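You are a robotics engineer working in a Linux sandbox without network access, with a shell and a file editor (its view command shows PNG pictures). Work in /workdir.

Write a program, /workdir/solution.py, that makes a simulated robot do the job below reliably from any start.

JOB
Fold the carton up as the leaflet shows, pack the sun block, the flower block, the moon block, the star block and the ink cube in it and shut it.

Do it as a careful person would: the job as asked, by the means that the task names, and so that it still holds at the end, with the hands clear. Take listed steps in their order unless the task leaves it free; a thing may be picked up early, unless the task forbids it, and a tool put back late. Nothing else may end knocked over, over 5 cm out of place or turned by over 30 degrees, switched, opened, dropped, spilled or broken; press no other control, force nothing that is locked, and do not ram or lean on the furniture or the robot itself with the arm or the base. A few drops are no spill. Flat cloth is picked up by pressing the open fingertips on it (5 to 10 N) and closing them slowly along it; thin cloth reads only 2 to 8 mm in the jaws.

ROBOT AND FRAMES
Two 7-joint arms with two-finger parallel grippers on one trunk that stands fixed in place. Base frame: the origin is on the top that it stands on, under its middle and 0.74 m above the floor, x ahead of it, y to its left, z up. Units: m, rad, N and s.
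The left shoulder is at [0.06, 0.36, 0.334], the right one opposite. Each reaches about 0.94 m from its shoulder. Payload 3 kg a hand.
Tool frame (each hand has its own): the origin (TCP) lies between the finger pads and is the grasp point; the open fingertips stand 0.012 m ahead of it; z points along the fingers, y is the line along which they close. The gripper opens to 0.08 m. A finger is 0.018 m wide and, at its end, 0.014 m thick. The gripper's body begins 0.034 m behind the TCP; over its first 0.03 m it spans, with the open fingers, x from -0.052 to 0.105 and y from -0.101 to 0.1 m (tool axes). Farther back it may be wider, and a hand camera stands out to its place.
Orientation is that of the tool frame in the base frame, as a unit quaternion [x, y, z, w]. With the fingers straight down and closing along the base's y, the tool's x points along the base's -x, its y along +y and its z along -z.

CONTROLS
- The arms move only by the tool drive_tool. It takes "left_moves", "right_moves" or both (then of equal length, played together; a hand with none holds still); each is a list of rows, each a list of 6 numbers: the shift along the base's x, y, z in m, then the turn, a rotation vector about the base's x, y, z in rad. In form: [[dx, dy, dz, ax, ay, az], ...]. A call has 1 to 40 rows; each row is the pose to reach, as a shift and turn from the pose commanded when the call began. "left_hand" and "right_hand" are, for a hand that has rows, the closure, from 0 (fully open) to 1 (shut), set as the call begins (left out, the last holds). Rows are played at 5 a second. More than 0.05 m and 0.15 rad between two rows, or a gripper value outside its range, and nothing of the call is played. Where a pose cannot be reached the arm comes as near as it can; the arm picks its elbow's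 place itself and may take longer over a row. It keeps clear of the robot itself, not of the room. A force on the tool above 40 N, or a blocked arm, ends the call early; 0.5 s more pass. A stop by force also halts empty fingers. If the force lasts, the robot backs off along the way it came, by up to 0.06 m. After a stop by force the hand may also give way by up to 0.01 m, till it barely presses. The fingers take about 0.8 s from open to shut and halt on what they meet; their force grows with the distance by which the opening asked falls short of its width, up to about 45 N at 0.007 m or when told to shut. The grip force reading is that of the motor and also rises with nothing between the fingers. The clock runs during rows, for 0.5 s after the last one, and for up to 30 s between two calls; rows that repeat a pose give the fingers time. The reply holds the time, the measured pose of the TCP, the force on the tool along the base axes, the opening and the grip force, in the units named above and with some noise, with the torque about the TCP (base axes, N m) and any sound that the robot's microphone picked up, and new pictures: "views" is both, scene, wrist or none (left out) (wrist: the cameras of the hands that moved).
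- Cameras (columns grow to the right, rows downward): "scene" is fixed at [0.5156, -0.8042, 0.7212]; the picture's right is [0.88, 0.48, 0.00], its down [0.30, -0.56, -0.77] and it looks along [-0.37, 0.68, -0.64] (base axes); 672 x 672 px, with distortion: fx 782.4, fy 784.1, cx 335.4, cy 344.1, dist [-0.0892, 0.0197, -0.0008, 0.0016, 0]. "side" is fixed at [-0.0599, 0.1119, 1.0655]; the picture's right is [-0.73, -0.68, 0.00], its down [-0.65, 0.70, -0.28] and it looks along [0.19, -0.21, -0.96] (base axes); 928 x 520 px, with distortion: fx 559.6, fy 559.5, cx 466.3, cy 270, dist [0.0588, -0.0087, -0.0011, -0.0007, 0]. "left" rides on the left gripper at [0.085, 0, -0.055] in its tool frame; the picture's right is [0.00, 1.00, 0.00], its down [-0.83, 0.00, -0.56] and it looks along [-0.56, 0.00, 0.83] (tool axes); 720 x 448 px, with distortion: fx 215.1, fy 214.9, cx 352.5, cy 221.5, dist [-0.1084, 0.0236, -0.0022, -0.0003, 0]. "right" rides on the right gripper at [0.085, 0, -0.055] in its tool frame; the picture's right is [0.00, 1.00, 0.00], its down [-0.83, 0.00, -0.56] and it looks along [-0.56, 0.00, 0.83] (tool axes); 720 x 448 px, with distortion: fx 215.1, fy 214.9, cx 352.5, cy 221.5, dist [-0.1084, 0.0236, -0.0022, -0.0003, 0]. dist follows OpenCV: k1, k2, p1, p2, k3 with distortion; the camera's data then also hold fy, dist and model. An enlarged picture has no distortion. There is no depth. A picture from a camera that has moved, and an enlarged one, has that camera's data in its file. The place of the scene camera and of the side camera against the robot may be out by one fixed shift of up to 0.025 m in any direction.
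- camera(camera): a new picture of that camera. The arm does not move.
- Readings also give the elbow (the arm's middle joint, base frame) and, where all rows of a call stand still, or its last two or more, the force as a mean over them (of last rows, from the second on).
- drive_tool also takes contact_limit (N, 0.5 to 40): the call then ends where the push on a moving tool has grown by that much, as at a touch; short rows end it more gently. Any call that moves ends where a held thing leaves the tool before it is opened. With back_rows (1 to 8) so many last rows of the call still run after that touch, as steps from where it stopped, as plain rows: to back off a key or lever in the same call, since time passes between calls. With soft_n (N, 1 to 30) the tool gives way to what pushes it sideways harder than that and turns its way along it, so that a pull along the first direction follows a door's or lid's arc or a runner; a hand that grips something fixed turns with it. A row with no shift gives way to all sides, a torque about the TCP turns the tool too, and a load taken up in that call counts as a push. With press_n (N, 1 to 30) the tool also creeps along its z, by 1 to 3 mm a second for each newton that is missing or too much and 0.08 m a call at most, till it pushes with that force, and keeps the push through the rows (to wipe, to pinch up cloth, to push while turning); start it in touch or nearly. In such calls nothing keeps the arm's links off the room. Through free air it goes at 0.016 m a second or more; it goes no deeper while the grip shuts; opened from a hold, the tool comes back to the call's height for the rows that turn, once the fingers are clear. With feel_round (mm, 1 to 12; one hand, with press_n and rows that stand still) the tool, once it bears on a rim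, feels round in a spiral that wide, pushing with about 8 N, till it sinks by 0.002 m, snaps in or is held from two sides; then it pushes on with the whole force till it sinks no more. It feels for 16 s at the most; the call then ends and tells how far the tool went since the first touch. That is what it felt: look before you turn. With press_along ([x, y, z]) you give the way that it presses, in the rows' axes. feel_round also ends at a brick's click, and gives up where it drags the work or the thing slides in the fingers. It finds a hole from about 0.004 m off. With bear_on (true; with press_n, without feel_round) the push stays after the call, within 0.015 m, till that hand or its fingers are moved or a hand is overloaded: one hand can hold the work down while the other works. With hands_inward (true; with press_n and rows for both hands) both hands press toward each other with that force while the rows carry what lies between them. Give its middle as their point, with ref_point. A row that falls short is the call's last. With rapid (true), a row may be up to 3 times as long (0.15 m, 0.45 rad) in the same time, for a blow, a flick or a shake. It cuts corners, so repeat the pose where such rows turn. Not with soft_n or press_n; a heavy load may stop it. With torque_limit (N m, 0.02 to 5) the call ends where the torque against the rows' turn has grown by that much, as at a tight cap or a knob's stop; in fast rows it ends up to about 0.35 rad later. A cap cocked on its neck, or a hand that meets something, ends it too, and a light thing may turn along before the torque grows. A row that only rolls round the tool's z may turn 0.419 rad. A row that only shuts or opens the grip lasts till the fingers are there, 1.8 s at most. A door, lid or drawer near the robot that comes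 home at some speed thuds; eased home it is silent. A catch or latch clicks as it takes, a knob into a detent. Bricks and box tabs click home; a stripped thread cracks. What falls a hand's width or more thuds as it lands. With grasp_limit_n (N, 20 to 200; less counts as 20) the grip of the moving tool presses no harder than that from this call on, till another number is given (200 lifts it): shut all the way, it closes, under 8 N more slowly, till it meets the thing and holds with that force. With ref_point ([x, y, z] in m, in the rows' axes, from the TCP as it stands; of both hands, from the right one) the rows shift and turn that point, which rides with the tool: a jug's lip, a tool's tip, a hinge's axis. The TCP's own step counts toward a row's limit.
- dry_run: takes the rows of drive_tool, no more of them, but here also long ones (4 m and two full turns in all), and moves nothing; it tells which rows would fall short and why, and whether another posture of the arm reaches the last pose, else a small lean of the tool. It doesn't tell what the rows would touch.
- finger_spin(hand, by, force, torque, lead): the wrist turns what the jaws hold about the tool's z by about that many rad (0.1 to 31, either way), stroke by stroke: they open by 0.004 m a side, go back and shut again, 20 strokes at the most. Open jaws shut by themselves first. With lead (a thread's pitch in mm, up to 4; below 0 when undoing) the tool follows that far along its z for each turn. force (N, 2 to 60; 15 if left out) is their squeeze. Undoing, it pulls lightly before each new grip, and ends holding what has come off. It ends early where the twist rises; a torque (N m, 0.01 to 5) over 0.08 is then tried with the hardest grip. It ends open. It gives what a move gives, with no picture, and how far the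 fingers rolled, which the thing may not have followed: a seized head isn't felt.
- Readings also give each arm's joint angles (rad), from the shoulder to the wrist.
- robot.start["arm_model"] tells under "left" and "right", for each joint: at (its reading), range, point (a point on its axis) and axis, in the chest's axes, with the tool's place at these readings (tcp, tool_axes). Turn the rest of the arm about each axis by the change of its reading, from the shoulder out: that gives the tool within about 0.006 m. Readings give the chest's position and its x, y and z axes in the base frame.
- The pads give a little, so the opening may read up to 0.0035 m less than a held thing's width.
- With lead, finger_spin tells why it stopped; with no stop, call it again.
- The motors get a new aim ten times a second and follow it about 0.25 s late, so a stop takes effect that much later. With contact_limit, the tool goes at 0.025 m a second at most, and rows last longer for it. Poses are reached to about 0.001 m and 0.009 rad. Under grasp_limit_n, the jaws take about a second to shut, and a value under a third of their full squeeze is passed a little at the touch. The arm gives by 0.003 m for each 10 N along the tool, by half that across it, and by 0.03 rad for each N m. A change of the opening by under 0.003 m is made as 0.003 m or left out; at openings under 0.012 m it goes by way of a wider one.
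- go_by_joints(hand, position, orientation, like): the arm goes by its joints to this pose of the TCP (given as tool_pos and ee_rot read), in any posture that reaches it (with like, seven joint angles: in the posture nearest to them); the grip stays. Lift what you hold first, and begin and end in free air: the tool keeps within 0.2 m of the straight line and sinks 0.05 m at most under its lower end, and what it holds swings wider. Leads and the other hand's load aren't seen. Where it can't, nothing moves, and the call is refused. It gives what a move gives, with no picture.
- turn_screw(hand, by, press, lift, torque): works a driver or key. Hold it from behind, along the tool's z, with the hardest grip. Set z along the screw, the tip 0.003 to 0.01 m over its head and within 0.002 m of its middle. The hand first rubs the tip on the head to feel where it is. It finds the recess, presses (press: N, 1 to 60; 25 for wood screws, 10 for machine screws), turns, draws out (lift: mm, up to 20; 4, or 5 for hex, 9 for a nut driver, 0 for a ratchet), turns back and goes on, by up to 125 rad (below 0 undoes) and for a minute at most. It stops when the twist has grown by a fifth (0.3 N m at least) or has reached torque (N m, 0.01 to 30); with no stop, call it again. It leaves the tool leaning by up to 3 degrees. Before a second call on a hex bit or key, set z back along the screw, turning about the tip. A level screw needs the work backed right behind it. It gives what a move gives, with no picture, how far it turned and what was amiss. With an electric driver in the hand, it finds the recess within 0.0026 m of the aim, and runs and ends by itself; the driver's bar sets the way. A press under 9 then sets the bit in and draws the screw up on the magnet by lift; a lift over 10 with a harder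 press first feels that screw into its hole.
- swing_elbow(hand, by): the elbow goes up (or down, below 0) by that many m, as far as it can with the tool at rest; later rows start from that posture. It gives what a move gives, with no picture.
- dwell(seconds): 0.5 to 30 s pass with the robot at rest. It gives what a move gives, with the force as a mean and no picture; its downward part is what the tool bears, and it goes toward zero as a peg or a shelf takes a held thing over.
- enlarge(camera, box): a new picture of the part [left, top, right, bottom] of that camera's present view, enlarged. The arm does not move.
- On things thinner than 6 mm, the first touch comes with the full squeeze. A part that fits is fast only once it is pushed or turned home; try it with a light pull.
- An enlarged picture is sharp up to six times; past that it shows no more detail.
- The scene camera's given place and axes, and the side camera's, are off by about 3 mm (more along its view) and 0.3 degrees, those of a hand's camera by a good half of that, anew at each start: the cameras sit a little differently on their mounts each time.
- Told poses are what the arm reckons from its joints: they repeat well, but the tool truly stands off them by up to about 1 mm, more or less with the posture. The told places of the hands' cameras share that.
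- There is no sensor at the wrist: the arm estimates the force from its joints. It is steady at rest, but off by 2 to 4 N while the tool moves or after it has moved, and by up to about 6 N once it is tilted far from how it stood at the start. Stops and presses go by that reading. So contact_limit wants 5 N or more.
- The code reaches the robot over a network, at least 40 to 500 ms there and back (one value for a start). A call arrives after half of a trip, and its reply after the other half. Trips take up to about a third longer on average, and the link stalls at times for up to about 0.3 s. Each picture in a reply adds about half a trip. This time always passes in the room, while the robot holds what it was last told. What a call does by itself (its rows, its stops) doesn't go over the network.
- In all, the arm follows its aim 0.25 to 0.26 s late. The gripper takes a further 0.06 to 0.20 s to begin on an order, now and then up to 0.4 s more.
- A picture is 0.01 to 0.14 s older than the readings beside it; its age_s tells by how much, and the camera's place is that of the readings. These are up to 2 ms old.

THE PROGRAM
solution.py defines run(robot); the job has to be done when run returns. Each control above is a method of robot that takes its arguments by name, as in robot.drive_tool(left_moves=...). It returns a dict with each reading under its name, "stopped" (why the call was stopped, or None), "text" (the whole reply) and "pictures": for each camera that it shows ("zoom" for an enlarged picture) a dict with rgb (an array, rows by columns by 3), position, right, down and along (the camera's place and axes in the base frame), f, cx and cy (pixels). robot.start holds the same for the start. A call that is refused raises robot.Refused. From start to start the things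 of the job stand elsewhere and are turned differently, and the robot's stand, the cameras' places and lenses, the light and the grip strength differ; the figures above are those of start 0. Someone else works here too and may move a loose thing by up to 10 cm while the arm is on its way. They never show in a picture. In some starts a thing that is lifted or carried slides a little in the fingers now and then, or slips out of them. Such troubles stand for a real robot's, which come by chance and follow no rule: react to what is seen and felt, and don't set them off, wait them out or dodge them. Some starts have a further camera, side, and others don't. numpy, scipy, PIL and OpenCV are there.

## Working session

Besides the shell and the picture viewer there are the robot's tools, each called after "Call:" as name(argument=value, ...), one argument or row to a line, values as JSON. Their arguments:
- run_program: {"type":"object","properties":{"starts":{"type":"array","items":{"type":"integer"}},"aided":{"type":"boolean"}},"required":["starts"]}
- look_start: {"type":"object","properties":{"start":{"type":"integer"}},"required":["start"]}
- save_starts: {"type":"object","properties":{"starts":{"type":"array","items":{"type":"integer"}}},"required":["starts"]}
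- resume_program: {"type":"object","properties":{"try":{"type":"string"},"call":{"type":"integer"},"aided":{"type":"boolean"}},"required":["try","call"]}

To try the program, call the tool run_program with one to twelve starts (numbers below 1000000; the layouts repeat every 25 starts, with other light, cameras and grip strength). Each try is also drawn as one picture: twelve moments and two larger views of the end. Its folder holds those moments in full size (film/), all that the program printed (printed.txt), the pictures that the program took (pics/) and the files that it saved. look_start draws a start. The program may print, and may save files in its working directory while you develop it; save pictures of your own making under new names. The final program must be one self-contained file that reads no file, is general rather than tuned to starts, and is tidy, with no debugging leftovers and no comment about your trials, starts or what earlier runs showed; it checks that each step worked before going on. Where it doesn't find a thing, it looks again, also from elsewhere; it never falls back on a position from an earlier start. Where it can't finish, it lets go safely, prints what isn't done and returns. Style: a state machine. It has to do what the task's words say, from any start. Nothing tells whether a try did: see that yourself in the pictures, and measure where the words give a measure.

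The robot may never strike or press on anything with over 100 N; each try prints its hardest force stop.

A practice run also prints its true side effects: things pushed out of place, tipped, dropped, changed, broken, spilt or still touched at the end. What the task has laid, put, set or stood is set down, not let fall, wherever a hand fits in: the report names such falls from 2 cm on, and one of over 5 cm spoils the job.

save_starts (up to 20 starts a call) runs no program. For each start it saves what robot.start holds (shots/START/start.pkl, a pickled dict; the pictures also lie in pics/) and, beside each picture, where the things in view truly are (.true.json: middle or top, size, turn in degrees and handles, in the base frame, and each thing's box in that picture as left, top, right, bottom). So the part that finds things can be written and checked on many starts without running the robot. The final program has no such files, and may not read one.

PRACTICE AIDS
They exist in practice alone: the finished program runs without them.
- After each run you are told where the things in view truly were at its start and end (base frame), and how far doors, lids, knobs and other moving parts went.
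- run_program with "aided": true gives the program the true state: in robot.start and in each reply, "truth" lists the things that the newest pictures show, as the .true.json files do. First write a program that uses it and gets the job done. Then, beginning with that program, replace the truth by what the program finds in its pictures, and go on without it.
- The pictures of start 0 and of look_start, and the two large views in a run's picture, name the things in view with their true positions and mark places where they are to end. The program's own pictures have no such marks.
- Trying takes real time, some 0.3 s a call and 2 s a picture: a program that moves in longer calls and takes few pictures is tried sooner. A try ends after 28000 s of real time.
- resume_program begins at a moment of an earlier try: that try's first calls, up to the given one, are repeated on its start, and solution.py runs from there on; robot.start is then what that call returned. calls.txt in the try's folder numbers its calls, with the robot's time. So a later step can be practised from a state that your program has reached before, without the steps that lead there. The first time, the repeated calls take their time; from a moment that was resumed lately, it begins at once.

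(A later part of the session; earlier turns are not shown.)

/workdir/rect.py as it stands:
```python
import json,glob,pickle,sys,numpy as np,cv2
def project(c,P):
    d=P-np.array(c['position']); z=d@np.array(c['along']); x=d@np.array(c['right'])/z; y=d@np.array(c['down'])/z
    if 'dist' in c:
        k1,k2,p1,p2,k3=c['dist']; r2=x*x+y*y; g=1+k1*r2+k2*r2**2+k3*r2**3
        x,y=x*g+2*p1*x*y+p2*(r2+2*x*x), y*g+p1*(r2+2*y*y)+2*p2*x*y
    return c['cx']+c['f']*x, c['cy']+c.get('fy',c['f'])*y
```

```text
truly, at the start (base frame, m): carton middle [0.137, -0.119, 0.002], turned 174.0 degrees; sun block middle [0.069, 0.113, 0.014], turned -94.0 degrees; carton inside top [0.137, -0.121, 0.003], turned 174.0 degrees; flower block middle [0.13, 0.109, 0.014], turned -94.0 degrees; moon block middle [0.251, 0.1, 0.014], turned -94.0 degrees; star block middle [0.312, 0.095, 0.014], turned -94.0 degrees; ink cube middle [0.191, 0.104, 0.014], turned -94.0 degrees; box folding leaflet middle [0.421, -0.248, 0.133], turned -88.0 degrees; yellow t-shirt middle [0.481, 0.299, 0.036], its own corners (two of the hem, then the upper outer ends) [[0.402, 0.295, 0.005], [0.474, 0.303, 0.005], [0.53, 0.201, 0.005], [0.426, 0.376, 0.005]], the middle of its top edge [0.565, 0.276, 0.009], 20% lying open; blue basket middle [0.478, 0.29, 0.04], turned -90.0 degrees; carton left back ear middle [0.232, -0.225, 0.002], turned to 0.0 degrees (shut 90.0, open 0.0); carton left side middle [0.242, -0.13, 0.002], turned to -0.0 degrees (shut 90.0, open 0.0)
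truly, at the end (base frame, m): carton middle [0.278, -0.05, 0.002], turned -164.0 degrees; sun block middle [0.287, -0.087, 0.013], turned -74.0 degrees; carton inside top [0.279, -0.051, 0.003], turned -164.0 degrees; flower block middle [0.303, -0.039, 0.013], turned -165.0 degrees; moon block middle [0.254, 0.212, 0.014], turned -90.0 degrees; star block middle [0.315, 0.212, 0.014], turned -90.0 degrees; ink cube middle [0.194, 0.212, 0.014], turned -90.0 degrees; carton lid flap middle [0.339, -0.267, 0.114], turned to 67.9 degrees (shut 90.0, open 0.0); carton right lid wing middle [0.248, -0.229, 0.078], turned to 89.4 degrees (shut 90.0, open 0.0); fabric ink pad middle [0.506, -0.622, 0.015], turned -84.0 degrees; carton lid middle [0.324, -0.214, 0.06], turned to -0.2 degrees (shut 90.0, open 0.0); box folding leaflet middle [0.539, -0.25, 0.133], turned -90.0 degrees; folded yellow t-shirt middle [0.163, -0.635, 0.031], turned -89.0 degrees; carton left lid wing middle [0.396, -0.187, 0.078], turned to 93.3 degrees (shut 90.0, open 0.0); folded yellow t-shirt middle [0.173, -0.631, 0.01], turned -91.0 degrees; green tray middle [0.508, -0.66, 0.008], turned -87.0 degrees
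truly, parts that move: carton left back ear turns from 90 (shut) to 0 (open) degrees: 0 at the start, -1.5 to 141.7 on the way, 84.6 at the end; carton left side turns from 90 (shut) to 0 (open) degrees: -0 at the start, -0 to 135.6 on the way, 89.8 at the end; carton left front ear turns from 90 (shut) to 0 (open) degrees: -0 at the start, -1.5 to 141.1 on the way, 89.6 at the end; carton wall top turns from 90 (shut) to 0 (open) degrees: -0 at the start, -0.3 to 98.1 on the way, 89.5 at the end; carton inner wall turns from 90 (shut) to 0 (open) degrees: 0 at the start, 0 to 107.1 on the way, 89.7 at the end; carton front wall turns from 90 (shut) to 0 (open) degrees: -0 at the start, -0 to 90.7 on the way, 89.4 at the end; carton left lid wing turns from 90 (shut) to 0 (open) degrees: 0 at the start, 0 to 156.5 on the way, 93.3 at the end; carton lid flap turns from 90 (shut) to 0 (open) degrees: 0 at the start, 0 to 115.4 on the way, 67.9 at the end

start 708: the program ran to its end; ended at 1157 s after 538 calls; force stops 1, the hardest at 40 N; side effects: none; picture: runs/123_start708/film.png
truly, at the start (base frame, m): carton middle [0.13, -0.146, 0.002], turned 172.0 degrees; sun block middle [0.043, 0.131, 0.014], turned -87.0 degrees; carton inside top [0.13, -0.148, 0.003], turned 172.0 degrees; flower block middle [0.104, 0.134, 0.014], turned -87.0 degrees; moon block middle [0.226, 0.142, 0.014], turned -87.0 degrees; star block middle [0.287, 0.145, 0.014], turned -87.0 degrees; ink cube middle [0.165, 0.138, 0.014], turned -87.0 degrees; yellow t-shirt middle [0.481, 0.349, 0.036], its own corners (two of the hem, then the upper outer ends) [[0.402, 0.345, 0.005], [0.474, 0.353, 0.005], [0.53, 0.251, 0.005], [0.426, 0.426, 0.005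]], the middle of its top edge [0.565, 0.326, 0.009], 20% lying open; box folding leaflet middle [0.4, -0.226, 0.133], turned -95.0 degrees; blue basket middle [0.478, 0.34, 0.04], turned -90.0 degrees
truly, at the end (base frame, m): carton middle [0.196, -0.072, 0.002], turned -166.0 degrees; sun block middle [0.205, -0.106, 0.013], turned -167.0 degrees; carton inside top [0.196, -0.074, 0.003], turned -166.0 degrees; flower block middle [0.223, -0.067, 0.013], turned -76.0 degrees; moon block middle [0.166, -0.074, 0.013], turned 13.0 degrees; star block middle [0.215, -0.034, 0.013], turned 14.0 degrees; ink cube middle [0.162, -0.042, 0.013], turned -76.0 degrees; box folding leaflet middle [0.406, -0.224, 0.133], turned -94.0 degrees; fabric ink pad middle [0.506, -0.572, 0.015], turned -84.0 degrees; folded yellow t-shirt middle [0.163, -0.585, 0.031], turned -89.0 degrees; folded yellow t-shirt middle [0.173, -0.581, 0.01], turned -91.0 degrees; fabric stamp middle [0.51, -0.65, 0.035], turned -90.0 degrees; green tray middle [0.508, -0.61, 0.008], turned -87.0 degrees; carton left lid wing middle [0.27, -0.057, 0.031], turned to 94.0 degrees (shut 90.0, open 0.0); carton left back ear middle [0.265, -0.125, 0.026], turned to 89.4 degrees (shut 90.0, open 0.0); carton left side middle [0.275, -0.052, 0.026], turned to 89.8 degrees (shut 90.0, open 0.0)
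truly, parts that move: carton left lid wing turns from 90 (shut) to 0 (open) degrees: 0 at the start, 0 to 157.8 on the way, 94 at the end; carton left front ear turns from 90 (shut) to 0 (open) degrees: -0 at the start, -1.7 to 140.8 on the way, 89.6 at the end; carton inner wall turns from 90 (shut) to 0 (open) degrees: 0 at the start, 0 to 109.4 on the way, 90.5 at the end; carton wall top turns from 90 (shut) to 0 (open) degrees: -0 at the start, -0.3 to 97 on the way, 88.7 at the end; carton front wall turns from 90 (shut) to 0 (open) degrees: -0 at the start, -0 to 90.6 on the way, 89.4 at the end; carton left side turns from 90 (shut) to 0 (open) degrees: -0 at the start, -0 to 135.8 on the way, 89.8 at the end; carton left back ear turns from 90 (shut) to 0 (open) degrees: 0 at the start, -1.8 to 142.4 on the way, 89.4 at the end; carton lid flap turns from 90 (shut) to 0 (open) degrees: 0 at the start, 0 to 117.5 on the way, 86.5 at the end

start 709: the program ran to its end; ended at 1148 s after 501 calls; force stops 2, the hardest at 43 N; side effects: order tray was pushed out of place; picture: runs/123_start709/film.png
truly, at the start (base frame, m): carton middle [0.191, -0.113, 0.002], turned 148.0 degrees; sun block middle [0.041, 0.165, 0.014], turned -97.0 degrees; carton inside top [0.19, -0.115, 0.003], turned 148.0 degrees; flower block middle [0.102, 0.157, 0.014], turned -97.0 degrees; moon block middle [0.223, 0.141, 0.014], turned -97.0 degrees; star block middle [0.283, 0.133, 0.014], turned -97.0 degrees; ink cube middle [0.162, 0.149, 0.014], turned -97.0 degrees; yellow t-shirt middle [0.481, 0.349, 0.036], its own corners (two of the hem, then the upper outer ends) [[0.402, 0.345, 0.005], [0.474, 0.353, 0.005], [0.53, 0.251, 0.005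], [0.426, 0.426, 0.005]], the middle of its top edge [0.565, 0.326, 0.009], 20% lying open; blue basket middle [0.478, 0.34, 0.04], turned -90.0 degrees; box folding leaflet middle [0.497, -0.111, 0.133], turned -99.0 degrees; carton left front ear middle [0.333, -0.086, 0.002], turned to -0.0 degrees (shut 90.0, open 0.0)
truly, at the end (base frame, m): carton middle [0.282, -0.051, 0.002], turned -165.0 degrees; sun block middle [0.294, -0.088, 0.018], turned -74.0 degrees; carton inside top [0.283, -0.053, 0.003], turned -165.0 degrees; flower block middle [0.311, -0.045, 0.013], turned -74.0 degrees; moon block middle [0.256, -0.06, 0.013], turned 15.0 degrees; star block middle [0.303, -0.016, 0.013], turned 15.0 degrees; ink cube middle [0.191, 0.212, 0.014], turned -90.0 degrees; carton lid flap middle [0.345, -0.278, 0.1], turned to 68.4 degrees (shut 90.0, open 0.0); fabric ink pad middle [0.506, -0.572, 0.015], turned -84.0 degrees; folded yellow t-shirt middle [0.163, -0.585, 0.031], turned -89.0 degrees; carton right lid wing middle [0.253, -0.236, 0.07], turned to 89.1 degrees (shut 90.0, open 0.0); folded yellow t-shirt middle [0.173, -0.581, 0.01], turned -91.0 degrees; carton lid middle [0.329, -0.221, 0.052], turned to -1.0 degrees (shut 90.0, open 0.0); fabric stamp middle [0.51, -0.65, 0.035], turned -90.0 degrees; green tray middle [0.508, -0.61, 0.008], turned -87.0 degrees; carton left lid wing middle [0.401, -0.196, 0.07], turned to 92.8 degrees (shut 90.0, open 0.0)
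truly, parts that move: carton left front ear turns from 90 (shut) to 0 (open) degrees: -0 at the start, -1.3 to 141.1 on the way, 89.6 at the end; carton inner wall turns from 90 (shut) to 0 (open) degrees: 0 at the start, 0 to 106.5 on the way, 85.6 at the end; carton wall top turns from 90 (shut) to 0 (open) degrees: -0 at the start, -0.2 to 95.2 on the way, 93.5 at the end; carton front wall turns from 90 (shut) to 0 (open) degrees: -0 at the start, -0 to 90.7 on the way, 89.4 at the end; carton right front ear turns from 90 (shut) to 0 (open) degrees: -0 at the start, -0.1 to 150.9 on the way, 89.6 at the end; carton right side turns from 90 (shut) to 0 (open) degrees: -0 at the start, -0 to 134.3 on the way, 89.5 at the end; carton left lid wing turns from 90 (shut) to 0 (open) degrees: 0 at the start, 0 to 155.7 on the way, 92.8 at the end; carton left back ear turns from 90 (shut) to 0 (open) degrees: 0 at the start, -1.4 to 142.8 on the way, 84.2 at the end

start 710: the program ran to its end; ended at 1233 s after 530 calls; force stops 0; side effects: order tray was pushed out of place; flower block was let fall 5 cm into its place; picture: runs/123_start710/film.png
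truly, at the start (base frame, m): carton middle [0.162, -0.109, 0.002], turned -173.0 degrees; sun block middle [0.059, 0.13, 0.014], turned -87.0 degrees; carton inside top [0.162, -0.111, 0.003], turned -173.0 degrees; flower block middle [0.12, 0.133, 0.014], turned -87.0 degrees; moon block middle [0.242, 0.14, 0.014], turned -87.0 degrees; star block middle [0.302, 0.143, 0.014], turned -87.0 degrees; ink cube middle [0.181, 0.137, 0.014], turned -87.0 degrees; box folding leaflet middle [0.496, -0.121, 0.133], turned -83.0 degrees; yellow t-shirt middle [0.481, 0.35, 0.036], its own corners (two of the hem, then the upper outer ends) [[0.402, 0.345, 0.005], [0.474, 0.353, 0.005], [0.53, 0.251, 0.005], [0.426, 0.426, 0.005]], the middle of its top edge [0.565, 0.327, 0.009], 20% lying open; blue basket middle [0.478, 0.34, 0.04], turned -90.0 degrees
truly, at the end (base frame, m): carton middle [0.281, -0.05, 0.002], turned -165.0 degrees; sun block middle [0.291, -0.085, 0.013], turned -75.0 degrees; carton inside top [0.281, -0.052, 0.003], turned -165.0 degrees; flower block middle [0.296, 0.004, 0.018], turned -74.0 degrees; moon block middle [0.308, -0.042, 0.013], turned 16.0 degrees; star block middle [0.255, -0.058, 0.013], turned 15.0 degrees; ink cube middle [0.236, 0.007, 0.062], turned -75.0 degrees; carton lid flap middle [0.341, -0.268, 0.113], turned to 68.2 degrees (shut 90.0, open 0.0); fabric ink pad middle [0.506, -0.572, 0.015], turned -84.0 degrees; folded yellow t-shirt middle [0.163, -0.585, 0.031], turned -89.0 degrees; carton right lid wing middle [0.251, -0.23, 0.077], turned to 90.6 degrees (shut 90.0, open 0.0); carton lid middle [0.327, -0.216, 0.06], turned to -0.1 degrees (shut 90.0, open 0.0); folded yellow t-shirt middle [0.173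, -0.581, 0.01], turned -91.0 degrees; fabric stamp middle [0.51, -0.65, 0.035], turned -90.0 degrees; green tray middle [0.508, -0.61, 0.008], turned -87.0 degrees; carton left lid wing middle [0.398, -0.189, 0.077], turned to 94.4 degrees (shut 90.0, open 0.0)
truly, parts that move: carton left side turns from 90 (shut) to 0 (open) degrees: -0 at the start, -0 to 135.3 on the way, 89.7 at the end; carton left back ear turns from 90 (shut) to 0 (open) degrees: 0 at the start, -1.3 to 141.1 on the way, 84.5 at the end; carton lid flap turns from 90 (shut) to 0 (open) degrees: 0 at the start, 0 to 115.6 on the way, 68.2 at the end; carton left lid wing turns from 90 (shut) to 0 (open) degrees: 0 at the start, 0 to 158.3 on the way, 94.4 at the end; carton left front ear turns from 90 (shut) to 0 (open) degrees: -0 at the start, -1.2 to 141.7 on the way, 89.6 at the end; carton front wall turns from 90 (shut) to 0 (open) degrees: -0 at the start, -0 to 90.7 on the way, 89.4 at the end; carton wall top turns from 90 (shut) to 0 (open) degrees: -0 at the start, -0.2 to 97.3 on the way, 89.3 at the end; carton inner wall turns from 90 (shut) to 0 (open) degrees: 0 at the start, 0 to 106 on the way, 89.9 at the end

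start 711: the program ran to its end; ended at 1144 s after 491 calls; force stops 0; side effects: order tray was pushed out of place; picture: runs/123_start711/film.png
truly, at the start (base frame, m): carton middle [0.138, -0.196, 0.002], turned -176.0 degrees; sun block middle [0.025, 0.113, 0.014], turned -90.0 degrees; carton inside top [0.138, -0.198, 0.003], turned -176.0 degrees; flower block middle [0.086, 0.113, 0.014], turned -90.0 degrees; moon block middle [0.208, 0.113, 0.014], turned -90.0 degrees; star block middle [0.269, 0.113, 0.014], turned -90.0 degrees; ink cube middle [0.147, 0.113, 0.014], turned -90.0 degrees; box folding leaflet middle [0.445, -0.177, 0.133], turned -81.0 degrees; yellow t-shirt middle [0.481, 0.3, 0.036], its own corners (two of the hem, then the upper outer ends) [[0.402, 0.295, 0.005], [0.474, 0.303, 0.005], [0.53, 0.201, 0.005], [0.426, 0.376, 0.005]], the middle of its top edge [0.565, 0.277, 0.009], 20% lying open; blue basket middle [0.478, 0.29, 0.04], turned -90.0 degrees; carton left side middle [0.244, -0.189, 0.002], turned to -0.0 degrees (shut 90.0, open 0.0); carton left front ear middle [0.237, -0.092, 0.002], turned to -0.0 degrees (shut 90.0, open 0.0)
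truly, at the end (base frame, m): carton middle [0.277, -0.049, 0.002], turned -164.0 degrees; sun block middle [0.286, -0.077, 0.013], turned 16.0 degrees; carton inside top [0.278, -0.051, 0.003], turned -164.0 degrees; flower block middle [0.286, 0.024, 0.062], turned -74.0 degrees; moon block middle [0.253, 0.213, 0.014], turned -90.0 degrees; star block middle [0.314, 0.213, 0.014], turned -90.0 degrees; ink cube middle [0.192, 0.213, 0.014], turned -90.0 degrees; carton lid flap middle [0.34, -0.271, 0.106], turned to 69.3 degrees (shut 90.0, open 0.0); carton right lid wing middle [0.249, -0.232, 0.073], turned to 90.3 degrees (shut 90.0, open 0.0); fabric ink pad middle [0.506, -0.622, 0.015], turned -84.0 degrees; carton lid middle [0.324, -0.217, 0.055], turned to -0.6 degrees (shut 90.0, open 0.0); folded yellow t-shirt middle [0.163, -0.635, 0.031], turned -89.0 degrees; carton left lid wing middle [0.396, -0.19, 0.073], turned to 93.1 degrees (shut 90.0, open 0.0); folded yellow t-shirt middle [0.173, -0.631, 0.01], turned -91.0 degrees; green tray middle [0.508, -0.66, 0.008], turned -87.0 degrees; fabric stamp middle [0.51, -0.7, 0.035], turned -90.0 degrees
truly, parts that move: carton left side turns from 90 (shut) to 0 (open) degrees: -0 at the start, -0 to 135.1 on the way, 89.5 at the end; carton left front ear turns from 90 (shut) to 0 (open) degrees: -0 at the start, -1 to 140.6 on the way, 89.6 at the end; carton left lid wing turns from 90 (shut) to 0 (open) degrees: 0 at the start, 0 to 156.1 on the way, 93.1 at the end; carton lid flap turns from 90 (shut) to 0 (open) degrees: 0 at the start, 0 to 117.4 on the way, 69.3 at the end; carton inner wall turns from 90 (shut) to 0 (open) degrees: 0 at the start, 0 to 109.6 on the way, 90.4 at the end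; carton wall top turns from 90 (shut) to 0 (open) degrees: -0 at the start, -0.3 to 97.4 on the way, 88.7 at the end; carton front wall turns from 90 (shut) to 0 (open) degrees: -0 at the start, -0 to 90.6 on the way, 89.4 at the end; carton left back ear turns from 90 (shut) to 0 (open) degrees: 0 at the start, -1 to 141.2 on the way, 83.6 at the end

start 712: the program ran to its end; ended at 1083 s after 488 calls; force stops 0; side effects: order tray was pushed out of place; block sun was dropped, not set down; block moon was dropped, not set down; sun block was let fall 7 cm into its place; moon block was let fall 6 cm into its place; picture: runs/123_start712/film.png
truly, at the start (base frame, m): carton middle [0.19, -0.155, 0.002], turned 172.0 degrees; sun block middle [0.049, 0.151, 0.014], turned -95.0 degrees; carton inside top [0.19, -0.157, 0.003], turned 172.0 degrees; flower block middle [0.11, 0.145, 0.014], turned -95.0 degrees; moon block middle [0.231, 0.134, 0.014], turned -95.0 degrees; star block middle [0.292, 0.128, 0.014], turned -95.0 degrees; ink cube middle [0.171, 0.139, 0.014], turned -95.0 degrees; yellow t-shirt middle [0.481, 0.349, 0.036], its own corners (two of the hem, then the upper outer ends) [[0.402, 0.345, 0.005], [0.474, 0.353, 0.005], [0.53, 0.251, 0.005], [0.426, 0.426, 0.005]], the middle of its top edge [0.565, 0.326, 0.009], 20% lying open; box folding leaflet middle [0.5, -0.056, 0.133], turned -84.0 degrees; blue basket middle [0.478, 0.34, 0.04], turned -90.0 degrees; carton left front ear middle [0.309, -0.074, 0.002], turned to -0.0 degrees (shut 90.0, open 0.0)
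truly, at the end (base frame, m): carton middle [0.282, -0.049, 0.002], turned -165.0 degrees; sun block middle [0.29, -0.071, 0.013], turned -76.0 degrees; carton inside top [0.282, -0.05, 0.003], turned -165.0 degrees; flower block middle [0.301, -0.008, 0.013], turned -75.0 degrees; moon block middle [0.249, -0.031, 0.013], turned 15.0 degrees; star block middle [0.242, 0.205, 0.014], turned -89.0 degrees; ink cube middle [0.193, 0.212, 0.014], turned -90.0 degrees; carton lid flap middle [0.342, -0.271, 0.105], turned to 69.5 degrees (shut 90.0, open 0.0); fabric ink pad middle [0.506, -0.572, 0.015], turned -84.0 degrees; folded yellow t-shirt middle [0.163, -0.585, 0.031], turned -89.0 degrees; carton right lid wing middle [0.251, -0.231, 0.073], turned to 89.8 degrees (shut 90.0, open 0.0); folded yellow t-shirt middle [0.173, -0.581, 0.01], turned -91.0 degrees; carton lid middle [0.327, -0.217, 0.055], turned to -0.5 degrees (shut 90.0, open 0.0); fabric stamp middle [0.51, -0.65, 0.035], turned -90.0 degrees; green tray middle [0.508, -0.61, 0.008], turned -87.0 degrees; carton left lid wing middle [0.399, -0.192, 0.073], turned to 94.0 degrees (shut 90.0, open 0.0)
truly, parts that move: carton left front ear turns from 90 (shut) to 0 (open) degrees: -0 at the start, -0.6 to 141.3 on the way, 89.6 at the end; carton left lid wing turns from 90 (shut) to 0 (open) degrees: 0 at the start, 0 to 157.6 on the way, 94 at the end; carton lid flap turns from 90 (shut) to 0 (open) degrees: 0 at the start, 0 to 117.9 on the way, 69.5 at the end; carton inner wall turns from 90 (shut) to 0 (open) degrees: 0 at the start, 0 to 106.5 on the way, 90.1 at the end; carton wall top turns from 90 (shut) to 0 (open) degrees: -0 at the start, -0.2 to 98.4 on the way, 89.1 at the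 end; carton front wall turns from 90 (shut) to 0 (open) degrees: -0 at the start, -0 to 90.6 on the way, 89.4 at the end; carton left back ear turns from 90 (shut) to 0 (open) degrees: 0 at the start, -0.7 to 141.3 on the way, 83.7 at the end; carton right front ear turns from 90 (shut) to 0 (open) degrees: -0 at the start, -0.5 to 151 on the way, 89.6 at the end

start 713: the program ran to its end; ended at 1150 s after 464 calls; force stops 0; side effects: block moon was dropped, not set down; moon block was let fall 6 cm into its place; picture: runs/123_start713/film.png
truly, at the start (base frame, m): carton middle [0.116, -0.142, 0.002], turned 170.0 degrees; sun block middle [0.061, 0.093, 0.014], turned -85.0 degrees; carton inside top [0.116, -0.144, 0.003], turned 170.0 degrees; flower block middle [0.122, 0.099, 0.014], turned -85.0 degrees; moon block middle [0.244, 0.11, 0.014], turned -85.0 degrees; star block middle [0.304, 0.116, 0.014], turned -85.0 degrees; ink cube middle [0.183, 0.105, 0.014], turned -85.0 degrees; yellow t-shirt middle [0.481, 0.3, 0.036], its own corners (two of the hem, then the upper outer ends) [[0.402, 0.295, 0.005], [0.474, 0.303, 0.005], [0.53, 0.201, 0.005], [0.426, 0.376, 0.005]], the middle of its top edge [0.565, 0.277, 0.009], 20% lying open; blue basket middle [0.478, 0.29, 0.04], turned -90.0 degrees; box folding leaflet middle [0.414, -0.175, 0.133], turned -91.0 degrees
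truly, at the end (base frame, m): carton middle [0.195, -0.066, 0.002], turned -167.0 degrees; sun block middle [0.203, -0.099, 0.013], turned 12.0 degrees; carton inside top [0.195, -0.068, 0.003], turned -167.0 degrees; flower block middle [0.223, -0.062, 0.013], turned -78.0 degrees; moon block middle [0.168, -0.075, 0.013], turned 12.0 degrees; star block middle [0.215, -0.028, 0.013], turned 12.0 degrees; ink cube middle [0.161, -0.038, 0.013], turned -78.0 degrees; box folding leaflet middle [0.417, -0.173, 0.133], turned -90.0 degrees; fabric ink pad middle [0.506, -0.622, 0.015], turned -84.0 degrees; folded yellow t-shirt middle [0.163, -0.635, 0.031], turned -89.0 degrees; folded yellow t-shirt middle [0.173, -0.631, 0.01], turned -91.0 degrees; green tray middle [0.508, -0.66, 0.008], turned -87.0 degrees; fabric stamp middle [0.51, -0.7, 0.035], turned -90.0 degrees; carton left lid wing middle [0.27, -0.054, 0.032], turned to 93.7 degrees (shut 90.0, open 0.0); carton left back ear middle [0.263, -0.121, 0.026], turned to 89.4 degrees (shut 90.0, open 0.0); carton left side middle [0.274, -0.048, 0.026], turned to 89.4 degrees (shut 90.0, open 0.0)
truly, parts that move: carton left front ear turns from 90 (shut) to 0 (open) degrees: -0 at the start, -1 to 142.2 on the way, 89.6 at the end; carton inner wall turns from 90 (shut) to 0 (open) degrees: 0 at the start, 0 to 105.9 on the way, 89.8 at the end; carton wall top turns from 90 (shut) to 0 (open) degrees: -0 at the start, -0.3 to 98.1 on the way, 89.4 at the end; carton front wall turns from 90 (shut) to 0 (open) degrees: -0 at the start, -0 to 90.6 on the way, 89.4 at the end; carton left side turns from 90 (shut) to 0 (open) degrees: -0 at the start, -0 to 135.1 on the way, 89.4 at the end; carton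 left lid wing turns from 90 (shut) to 0 (open) degrees: 0 at the start, 0 to 157.3 on the way, 93.7 at the end; carton left back ear turns from 90 (shut) to 0 (open) degrees: 0 at the start, -1 to 141.7 on the way, 89.4 at the end; carton lid flap turns from 90 (shut) to 0 (open) degrees: 0 at the start, 0 to 116.2 on the way, 87.3 at the end

start 718: the program ran to its end; ended at 1244 s after 501 calls; force stops 0; side effects: order tray was pushed out of place; picture: runs/123_start718/film.png
truly, at the start (base frame, m): carton middle [0.158, -0.137, 0.002], turned 147.0 degrees; sun block middle [0.033, 0.158, 0.014], turned -96.0 degrees; carton inside top [0.157, -0.139, 0.003], turned 147.0 degrees; flower block middle [0.094, 0.152, 0.014], turned -96.0 degrees; moon block middle [0.215, 0.139, 0.014], turned -96.0 degrees; star block middle [0.276, 0.132, 0.014], turned -96.0 degrees; ink cube middle [0.154, 0.145, 0.014], turned -96.0 degrees; yellow t-shirt middle [0.481, 0.349, 0.036], its own corners (two of the hem, then the upper outer ends) [[0.402, 0.345, 0.005], [0.474, 0.353, 0.005], [0.53, 0.251, 0.005], [0.426, 0.426, 0.005]], the middle of its top edge [0.565, 0.326, 0.009], 20% lying open; blue basket middle [0.478, 0.34, 0.04], turned -90.0 degrees; box folding leaflet middle [0.418, -0.223, 0.133], turned -96.0 degrees; carton left front ear middle [0.3, -0.114, 0.002], turned to -0.0 degrees (shut 90.0, open 0.0); carton inner wall middle [0.241, -0.011, 0.002], turned to 0.0 degrees (shut 90.0, open 0.0); carton wall top middle [0.226, -0.033, 0.002], turned to -0.0 degrees (shut 90.0, open 0.0); carton left side middle [0.247, -0.196, 0.002], turned to -0.0 degrees (shut 90.0, open 0.0); carton front wall middle [0.211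, -0.057, 0.002], turned to -0.0 degrees (shut 90.0, open 0.0)
truly, at the end (base frame, m): carton middle [0.28, -0.051, 0.002], turned -165.0 degrees; sun block middle [0.289, -0.087, 0.013], turned -74.0 degrees; carton inside top [0.28, -0.053, 0.003], turned -165.0 degrees; flower block middle [0.289, 0.021, 0.062], turned -75.0 degrees; moon block middle [0.253, 0.212, 0.014], turned -90.0 degrees; star block middle [0.314, 0.211, 0.014], turned -90.0 degrees; ink cube middle [0.192, 0.211, 0.014], turned -90.0 degrees; carton lid flap middle [0.339, -0.268, 0.114], turned to 68.5 degrees (shut 90.0, open 0.0); fabric ink pad middle [0.506, -0.572, 0.015], turned -84.0 degrees; folded yellow t-shirt middle [0.163, -0.585, 0.031], turned -89.0 degrees; carton right lid wing middle [0.249, -0.23, 0.078], turned to 89.5 degrees (shut 90.0, open 0.0); carton lid middle [0.325, -0.216, 0.061], turned to -0.1 degrees (shut 90.0, open 0.0); folded yellow t-shirt middle [0.173, -0.581, 0.01], turned -91.0 degrees; fabric stamp middle [0.51, -0.65, 0.035], turned -90.0 degrees; green tray middle [0.508, -0.61, 0.008], turned -87.0 degrees; carton left lid wing middle [0.396, -0.19, 0.078], turned to 94.1 degrees (shut 90.0, open 0.0)
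truly, parts that move: carton left front ear turns from 90 (shut) to 0 (open) degrees: -0 at the start, -0.7 to 142.2 on the way, 89.6 at the end; carton inner wall turns from 90 (shut) to 0 (open) degrees: 0 at the start, 0 to 109.2 on the way, 90.4 at the end; carton wall top turns from 90 (shut) to 0 (open) degrees: -0 at the start, -0.3 to 98.4 on the way, 88.8 at the end; carton left side turns from 90 (shut) to 0 (open) degrees: -0 at the start, -0 to 134.9 on the way, 89.8 at the end; carton front wall turns from 90 (shut) to 0 (open) degrees: -0 at the start, -0 to 90.6 on the way, 89.4 at the end; carton right front ear turns from 90 (shut) to 0 (open) degrees: -0 at the start, -0.1 to 150.6 on the way, 89.6 at the end; carton left lid wing turns from 90 (shut) to 0 (open) degrees: 0 at the start, 0 to 157.6 on the way, 94.1 at the end; carton left back ear turns from 90 (shut) to 0 (open) degrees: 0 at the start, -0.7 to 141.8 on the way, 84.7 at the end

start 701: the program ran to its end; ended at 1053 s after 463 calls; force stops 1, the hardest at 44 N; side effects: flower block was let fall 4 cm into its place; picture: runs/123_start701/film.png
truly, at the start (base frame, m): carton middle [0.144, 0.151, 0.002], turned -4.0 degrees; sun block middle [0.251, -0.142, 0.014], turned 88.0 degrees; carton inside top [0.144, 0.153, 0.003], turned -4.0 degrees; flower block middle [0.19, -0.14, 0.014], turned 88.0 degrees; moon block middle [0.068, -0.134, 0.014], turned 88.0 degrees; star block middle [0.007, -0.132, 0.014], turned 88.0 degrees; ink cube middle [0.129, -0.137, 0.014], turned 88.0 degrees; desk fan vanes middle [0.65, -0.733, 0.325], turned to 0.0 degrees (shut 0.0, open 180.0); desk fan speed dial middle [0.65, -0.705, 0.107], turned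 to 0.0 degrees (shut 0.0, open 120.0); desk fan middle [0.65, -0.775, 0.26], turned 180.0 degrees
truly, at the end (base frame, m): carton middle [0.195, 0.044, 0.002], turned -18.0 degrees; sun block middle [0.206, 0.076, 0.013], turned -18.0 degrees; carton inside top [0.196, 0.045, 0.003], turned -18.0 degrees; flower block middle [0.207, -0.007, 0.018], turned -18.0 degrees; moon block middle [0.221, 0.035, 0.013], turned 71.0 degrees; star block middle [0.168, 0.053, 0.013], turned 73.0 degrees; ink cube middle [0.156, 0.024, 0.013], turned -107.0 degrees; folded yellow t-shirt middle [0.087, 0.585, 0.031], turned 91.0 degrees; folded yellow t-shirt middle [0.077, 0.581, 0.01], turned 89.0 degrees; carton right front ear middle [0.224, -0.038, 0.026], turned to 89.6 degrees (shut 90.0, open 0.0); order tray middle [0.129, -0.136, 0.005], turned 178.0 degrees; carton wall top middle [0.174, -0.021, 0.05], turned to 93.1 degrees (shut 90.0, open 0.0)
truly, parts that move: desk fan vanes turns from 0 (shut) to 180 (open) degrees: 0 at the start, 0 to 0 on the way, 0 at the end; desk fan speed dial turns from 0 (shut) to 120 (open) degrees: 0 at the start, 0 to 0 on the way, 0 at the end; carton right front ear turns from 90 (shut) to 0 (open) degrees: -0 at the start, -1.4 to 143.5 on the way, 89.6 at the end; carton inner wall turns from 90 (shut) to 0 (open) degrees: 0 at the start, 0 to 108.4 on the way, 86.1 at the end; carton wall top turns from 90 (shut) to 0 (open) degrees: -0 at the start, -0.2 to 96.9 on the way, 93.1 at the end; carton front wall turns from 90 (shut) to 0 (open) degrees: -0 at the start, -0 to 90.6 on the way, 89.4 at the end; carton right side turns from 90 (shut) to 0 (open) degrees: -0 at the start, -0 to 135.5 on the way, 89.6 at the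 end; carton right lid wing turns from 90 (shut) to 0 (open) degrees: 0 at the start, 0 to 158.3 on the way, 94.2 at the end
```

```bash
cd /workdir; for s in 706 709 712; do echo == $s; sed -n '/STATE pack/,$p' runs/123_start$s/log.txt | grep -E "packed|DROP|Trouble|block|cube|STOP|stayed|Not done" | cut -c1-170 | head -42; done
```

```text
== 706
  packed
   sun block [ 70.5 212.6 272.8] err [-1.5  0.6  2.8]
  stayed True
  packed sun [   1.   37. -180.]
   flower block [131.2 211.6 272.7] err [-1.8 -0.4  2.7]
  DROP -83
Trouble while trying to pack the blocks: forced
  packed sun [   1.   37. -180.]
   flower block [285.4  97.8 153.4] err [-5.6 -1.2  0.4]
  stayed True
#364 drive r=305,-46,26 F=-1,-0,-0 op=29 STOP stopped in row 8 (right hand): the force on the tool changed by as much as was asked; the commanded pose now lies on the
  packed sun [   1.   37. -180.]
   flower block [307.8 180.  269.9] err [  4.8 219.  -15.1]
#379 drive r=308,180,46 F=-1,0,0 op=48 STOP stopped in row 2 (right hand): the force on the tool changed by as much as was asked; the commanded pose now lies on the
Trouble while trying to pack the blocks: a finger came down on a block
  packed sun [   1.   37. -180.]
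   flower block [307.8 170.8 269.8] err [  4.8 209.8 -15.2]
#397 drive r=308,171,46 F=0,-1,-1 op=48 STOP stopped in row 2 (right hand): the force on the tool changed by as much as was asked; the commanded pose now lies on the
Trouble while trying to pack the blocks: a finger came down on a block
  packed sun [   1.   37. -180.]
Trouble while trying to pack the blocks: the flower block is not to be seen
  packed sun [   1.   37. -180.]
Trouble while trying to pack the blocks: the flower block is not to be seen
  packed sun [   1.   37. -180.]
   flower block [307.8 179.5 268.9] err [  4.8 218.5 -16.1]
#441 drive r=308,180,46 F=-5,1,0 op=48 STOP stopped in row 2 (right hand): the force on the tool changed by as much as was asked; the commanded pose now lies on the
Trouble while trying to pack the blocks: a finger came down on a block
  packed sun [   1.   37. -180.]
Trouble while trying to pack the blocks: the flower block is not to be seen
  packed sun [   1.   37. -180.]
Trouble while trying to pack the blocks: the flower block is not to be seen
  packed sun [   1.   37. -180.]
   flower block [306.9 175.5 274.8] err [  3.9 214.5 -10.2]
#485 drive r=308,176,46 F=-1,1,2 op=48 STOP stopped in row 2 (right hand): the force on the tool changed by as much as was asked; the commanded pose now lies on the
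Trouble while trying to pack the blocks: a finger came down on a block
  packed sun [   1.   37. -180.]
   flower block [308.7 179.5 269.3] err [  5.7 218.5 -15.7]
#503 drive r=309,180,46 F=-2,1,-1 op=48 STOP stopped in row 2 (right hand): the force on the tool changed by as much as was asked; the commanded pose now lies on the
Trouble while trying to pack the blocks: a finger came down on a block
  packed sun [   1.   37. -180.]
   flower block [307.9 179.8 268.9] err [  4.9 218.8 -16.1]
#521 drive r=308,180,46 F=-3,2,1 op=48 STOP stopped in row 2 (right hand): the force on the tool changed by as much as was asked; the commanded pose now lies on the
== 709
  packed
   sun block [ 70. 210. 270.] err [ 1. -2.  0.]
  DROP -76
Trouble while trying to pack the blocks: forced
  packed
   sun block [260.5  30.8 285.6] err [ 0.5  2.8 -0.4]
  stayed True
#318 drive r=295,-92,25 F=1,-1,-0 op=30 STOP stopped in row 8 (right hand): the force on the tool changed by as much as was asked; the commanded pose now lies on the
  packed sun [-2. 36.  0.]
   flower block [131.1 209.6 271.5] err [ 1.1 -2.4  1.5]
  stayed True
  packed flow[ -29.   -0. -180.] sun [-2. 36.  0.]
   moon block [250.5 212.  180. ] err [-1.5  0.   0. ]
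  stayed True
  packed moon[  27.    1. -180.] flow[ -30.   -0. -181.] sun [-2. 36.  0.]
   star block [312.5 211.  182. ] err [-0.5  0.   2. ]
  DROP -68
Trouble while trying to pack the blocks: forced
  packed moon[  27.    1. -180.] flow[ -29.    0. -180.] sun [-2. 37.  1.]
   star block [310.6  21.1 287.1] err [17.6  1.1  1.1]
#380 drive r=311,24,84 F=4,-1,-0 op=48 STOP stopped in row 2 (right hand): the force on the tool passed its limit at 43 N (the readings are from after the stop); th
Trouble while trying to pack the blocks: stopped in row 2 (right hand): the force on the tool passed its limit at 43 N (the readings are from after the stop); the command
  packed moon[  27.    1. -180.] flow[ -30.    1. -180.] sun [-2. 35.  1.]
Trouble while trying to pack the blocks: the star block is not to be seen
  packed moon[  27.    1. -180.] flow[ -30.    1. -180.] sun [-2. 36. -1.]
Trouble while trying to pack the blocks: the star block is not to be seen
  packed moon[  27.    1. -180.] flow[ -29.    1. -179.] sun [-2. 36.  1.]
Trouble while trying to pack the blocks: the star block is not to be seen
  packed moon[  27.    1. -180.] flow[ -29.    0. -180.] sun [-2. 36.  0.]
Trouble while trying to pack the blocks: the star block is not to be seen
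  packed moon[  27.    1. -180.] flow[ -29.    0. -180.] sun [-2. 36.  1.]
Trouble while trying to pack the blocks: the star block is not to be seen
  packed moon[  27.    1. -180.] flow[ -29.    1. -179.] sun [-2. 36.  1.]
Trouble while trying to pack the blocks: the star block is not to be seen
  packed moon[  27.    1. -180.] flow[ -30.    0. -180.] sun [-2. 36.  0.]
Trouble while trying to pack the blocks: the star block is not to be seen
  packed moon[  27.    1. -180.] flow[ -29.    0. -180.] sun [-2. 36.  0.]
Trouble while trying to pack the blocks: the star block is not to be seen
  packed moon[  27.    1. -180.] flow[ -29.    0. -180.] sun [-2. 36.  1.]
Trouble while trying to pack the blocks: the star block is not to be seen
Not done: pack the blocks; shut the lid; push the box back; put the tray back; put the leaflet back
== 712
  packed
   sun block [ 70.5 211.5 272.6] err [ 0.5 -0.5  2.6]
#283 drive r=152,143,51 F=-1,1,1 op=0 STOP stopped in row 7 (right hand): the held thing left the tool; the commanded pose is now the measured one
Trouble while trying to pack the blocks: what was held slipped from the fingers
  packed
   sun block [124.  160.6 273.9] err [ 1.  -4.4  4.9]
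  DROP None
Trouble while trying to pack the blocks: forced
  packed sun [  -2.   22. -181.]
   flower block [132.1 211.8 271.1] err [ 1.1 -0.2  1.1]
  stayed True
  packed sun [  -3.   22. -181.] flow[ -29.  -35. -180.]
   moon block [252.5 211.9 182.1] err [-1.5 -0.1  2.1]
  DROP -60
Trouble while trying to pack the blocks: forced
  packed sun [  -2.   22. -180.] flow[ -29.  -35. -180.] moon[ 26. -29.  -1.]
   star block [314.6 212.1 181.5] err [-0.4  0.1  1.5]
  stayed True
#354 drive r=312,-45,42 F=-0,0,2 op=30 STOP stopped in row 5 (right hand): the force on the tool changed by as much as was asked; the commanded pose now lies on the
Trouble while trying to pack the blocks: the block came down on something
  packed flow[ -30.  -35. -180.] sun [  -2.   22. -181.] moon[ 26. -28.  -1.]
   star block [312.4 212.1 182.8] err [-0.6  0.1  0.8]
  stayed True
#376 drive r=311,-45,42 F=-1,-0,1 op=29 STOP stopped in row 5 (right hand): the force on the tool changed by as much as was asked; the commanded pose now lies on the
Trouble while trying to pack the blocks: the block came down on something
  packed sun [  -2.   22. -180.] flow[ -29.  -36. -180.]
   moon block [312.8 175.7 275.8] err [ 63.8 206.7  -9.2]
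#397 drive r=313,176,46 F=-1,1,-0 op=50 STOP stopped in row 2 (right hand): the force on the tool changed by as much as was asked; the commanded pose now lies on the
Trouble while trying to pack the blocks: a finger came down on a block
  packed sun [  -3.   23. -180.] flow[ -30.  -35. -180.]
Trouble while trying to pack the blocks: the moon block is not to be seen
  packed flow[ -29.  -35. -181.] sun [  -2.   23. -181.] moon[ 26. -29. -90.]
   star block [243. 205. 180.] err [-1.  1. -3.]
  stayed True
#429 drive r=311,-45,43 F=-1,-0,0 op=30 STOP stopped in row 5 (right hand): the force on the tool changed by as much as was asked; the commanded pose now lies on the
Trouble while trying to pack the blocks: the block came down on something
  packed sun [  -2.   23. -181.] flow[ -30.  -36. -180.]
Trouble while trying to pack the blocks: the moon block is not to be seen
  packed sun [  -2.   23. -180.] flow[ -29.  -35. -180.]
Trouble while trying to pack the blocks: the moon block is not to be seen
  packed sun [  -2.   22. -180.] flow[ -29.  -36. -181.]
Trouble while trying to pack the blocks: the moon block is not to be seen
```

```bash
cd /workdir; cat my fk r1.py tape.py sub.py | head -90; ls dev; for s in 701 702 704 705 708 710 711 713 718; do echo == $s; sed -n '/STATE pack/,$p' runs/123_start$s/log.txt | grep -E "DROP|Trouble|Not done" | cut -c1-110 | uniq -c | head -8; done
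```

```text
#!/bin/bash
# my FILE : practice build that runs experiment(job) of FILE from the start
cd /workdir; ./mk >/dev/null
cat $1 >> solution.py
cat >> solution.py <<'F'
def _until(job,state,stop):
    while state!=stop:
        print('STATE',state)
        try: state=getattr(job,state)()
        except Trouble as t: print('TROUBLE',t); job.arms.back_off()
def _inner(robot): experiment(Job(robot))
F
python3 -m py_compile solution.py && echo ok
#!/bin/bash
cd /workdir; ./mk >/dev/null && python3 dev/fake2.py "$@"
from rect import *
d='runs/005_start5/pics/'
o=np.array([0.183,-0.108,0.003]); a=np.radians(-146)
ex=np.array([np.cos(a),np.sin(a),0]); ey=np.array([-np.sin(a),np.cos(a),0])
S=3500
v,u=np.meshgrid(np.arange(-0.19,0.30,1/S),np.arange(-0.15,0.15,1/S))
P=o+u[...,None]*ex+v[...,None]*ey
out=None
for k in [1,2,3,4]:
    c=json.load(open(d+f'00{k}_zoom.json')); im=cv2.imread(d+f'00{k}_zoom.png')
    x,y=project(c,P)
    r=cv2.remap(im,x.astype('f4'),y.astype('f4'),cv2.INTER_CUBIC)
    m=(x>2)&(y>2)&(x<im.shape[1]-3)&(y<im.shape[0]-3)
    if out is None: out=r
    else: out[m]=r[m]
out=np.clip((out.astype(float)-30)*1.8,0,255).astype('u1')
for t in np.arange(-0.18,0.30,0.02):
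    x=int((t+0.19)*S); cv2.line(out,(x,0),(x,15),(0,255,255),1); cv2.putText(out,f'{t*1000:.0f}',(x-15,30),0,0.45,(0,255,255))
for t in np.arange(-0.14,0.15,0.02):
    y=int((t+0.15)*S); cv2.line(out,(0,y),(15,y),(0,255,255),1); cv2.putText(out,f'{t*1000:.0f}',(17,y+4),0,0.45,(0,255,255))
cv2.imwrite('v/rect.png',out)
import pickle,sys,glob,os
def load(run):
    d=sorted(glob.glob('/workdir//workdir/runs/*'),key=os.path.getmtime)[-1] if run=='last' else glob.glob(f'/workdir/runs/{run}*')[0]
    out=[]
    with open(d+'/tape.pkl','rb') as f:
        while True:
            try: out.append(pickle.load(f))
            except EOFError: return out
if __name__=='__main__':
    T=load(sys.argv[1])
    for n in sys.argv[2:]: print(n,T[int(n)][0]); print(T[int(n)][2].get('text',T[int(n)][2])[:1500])
def sub(f,a,b):
    f='/workdir/src/'+f+'.py'; s=open(f).read()
    assert s.count(a)==1,(f,s.count(a),a)
    open(f,'w').write(s.replace(a,b))
aik.py
an1.py
box.py
data.py
e1.py
e10.py
e11.py
e12.py
e13.py
e14.py
e15.py
e16.py
e17.py
e18.py
e19.py
e2.py
e20.py
e21.py
e22.py
e23.py
e24.py
e3.py
e4.py
e5.py
e6.py
e7.py
e8.py
e9.py
fake.py
fake2.py
kin.py
lib0.py
m1.py
m2.py
m3.py
m4.py
p1.py
pics.pkl
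plan.py
plan2.py
replay.py
rob.py
s1.py
s2.py
s3.py
s4.py
s5.py
s6.py
sim.py
st.py
t.py
t1.py
t10.py
t11.py
t12.py
t13.py
t2.py
t3.py
t4.py
t5.py
t6.py
t7.py
t8.py
t9.py
tb.pkl
tb.py
tb2.py
tb3.py
vl.py
wt.py
x1.py
x1_front.py
x2.py
x3.py
x4.py
x5.py
x5h.py
x6.py
x6h.py
x7.py
x7h.py
x8.py
xs.py
== 701
      1   DROP -60
      1 Trouble while trying to pack the blocks: forced
      1   DROP -68
      1 Trouble while trying to pack the blocks: forced
      1 Trouble while trying to pack the blocks: the fingers missed what they were to hold
      1 Trouble while trying to pack the blocks: stopped in row 2 (left hand): the force on the tool passed its limit 
== 702
      1   DROP -83
      1 Trouble while trying to pack the blocks: forced
      1   DROP -76
      1 Trouble while trying to pack the blocks: forced
      1 Trouble while trying to pack the blocks: the box has moved
== 704
      1   DROP -60
      1 Trouble while trying to pack the blocks: forced
      1   DROP -68
      1 Trouble while trying to pack the blocks: forced
     10 Trouble while trying to pack the blocks: the ink cube is not to be seen
      1 Not done: pack the blocks; shut the lid; push the box back; put the tray back; put the leaflet back
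== 705
      1   DROP None
      1 Trouble while trying to pack the blocks: forced
      1   DROP -76
      1 Trouble while trying to pack the blocks: forced
== 708
      1   DROP -83
      1 Trouble while trying to pack the blocks: forced
      1   DROP -76
      1 Trouble while trying to pack the blocks: forced
      1 Trouble while trying to pack the blocks: the box has moved
      2 Trouble while trying to pack the blocks: the block came down on something
== 710
      1   DROP -60
      1 Trouble while trying to pack the blocks: forced
      1   DROP -68
      1 Trouble while trying to pack the blocks: forced
     10 Trouble while trying to pack the blocks: the ink cube is not to be seen
      1 Not done: pack the blocks; shut the lid; push the box back; put the tray back; put the leaflet back
== 711
      1   DROP -76
      1 Trouble while trying to pack the blocks: forced
      2 Trouble while trying to pack the blocks: the block came down on something
      1   DROP -68
      1 Trouble while trying to pack the blocks: forced
      1 Trouble while trying to pack the blocks: a finger came down on a block
      6 Trouble while trying to pack the blocks: the flower block is not to be seen
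      1 Trouble while trying to pack the blocks: a finger came down on a block
== 713
      1   DROP -150
      1 Trouble while trying to pack the blocks: forced
      1   DROP None
      1 Trouble while trying to pack the blocks: forced
== 718
      1   DROP -68
      1 Trouble while trying to pack the blocks: forced
      1 Trouble while trying to pack the blocks: the flower block is not to be seen
      1 Trouble while trying to pack the blocks: a finger came down on a block
      2 Trouble while trying to pack the blocks: the fingers missed what they were to hold
      1 Trouble while trying to pack the blocks: a finger came down on a block
      1 Trouble while trying to pack the blocks: the fingers missed what they were to hold
      1 Trouble while trying to pack the blocks: the flower block is not to be seen
```

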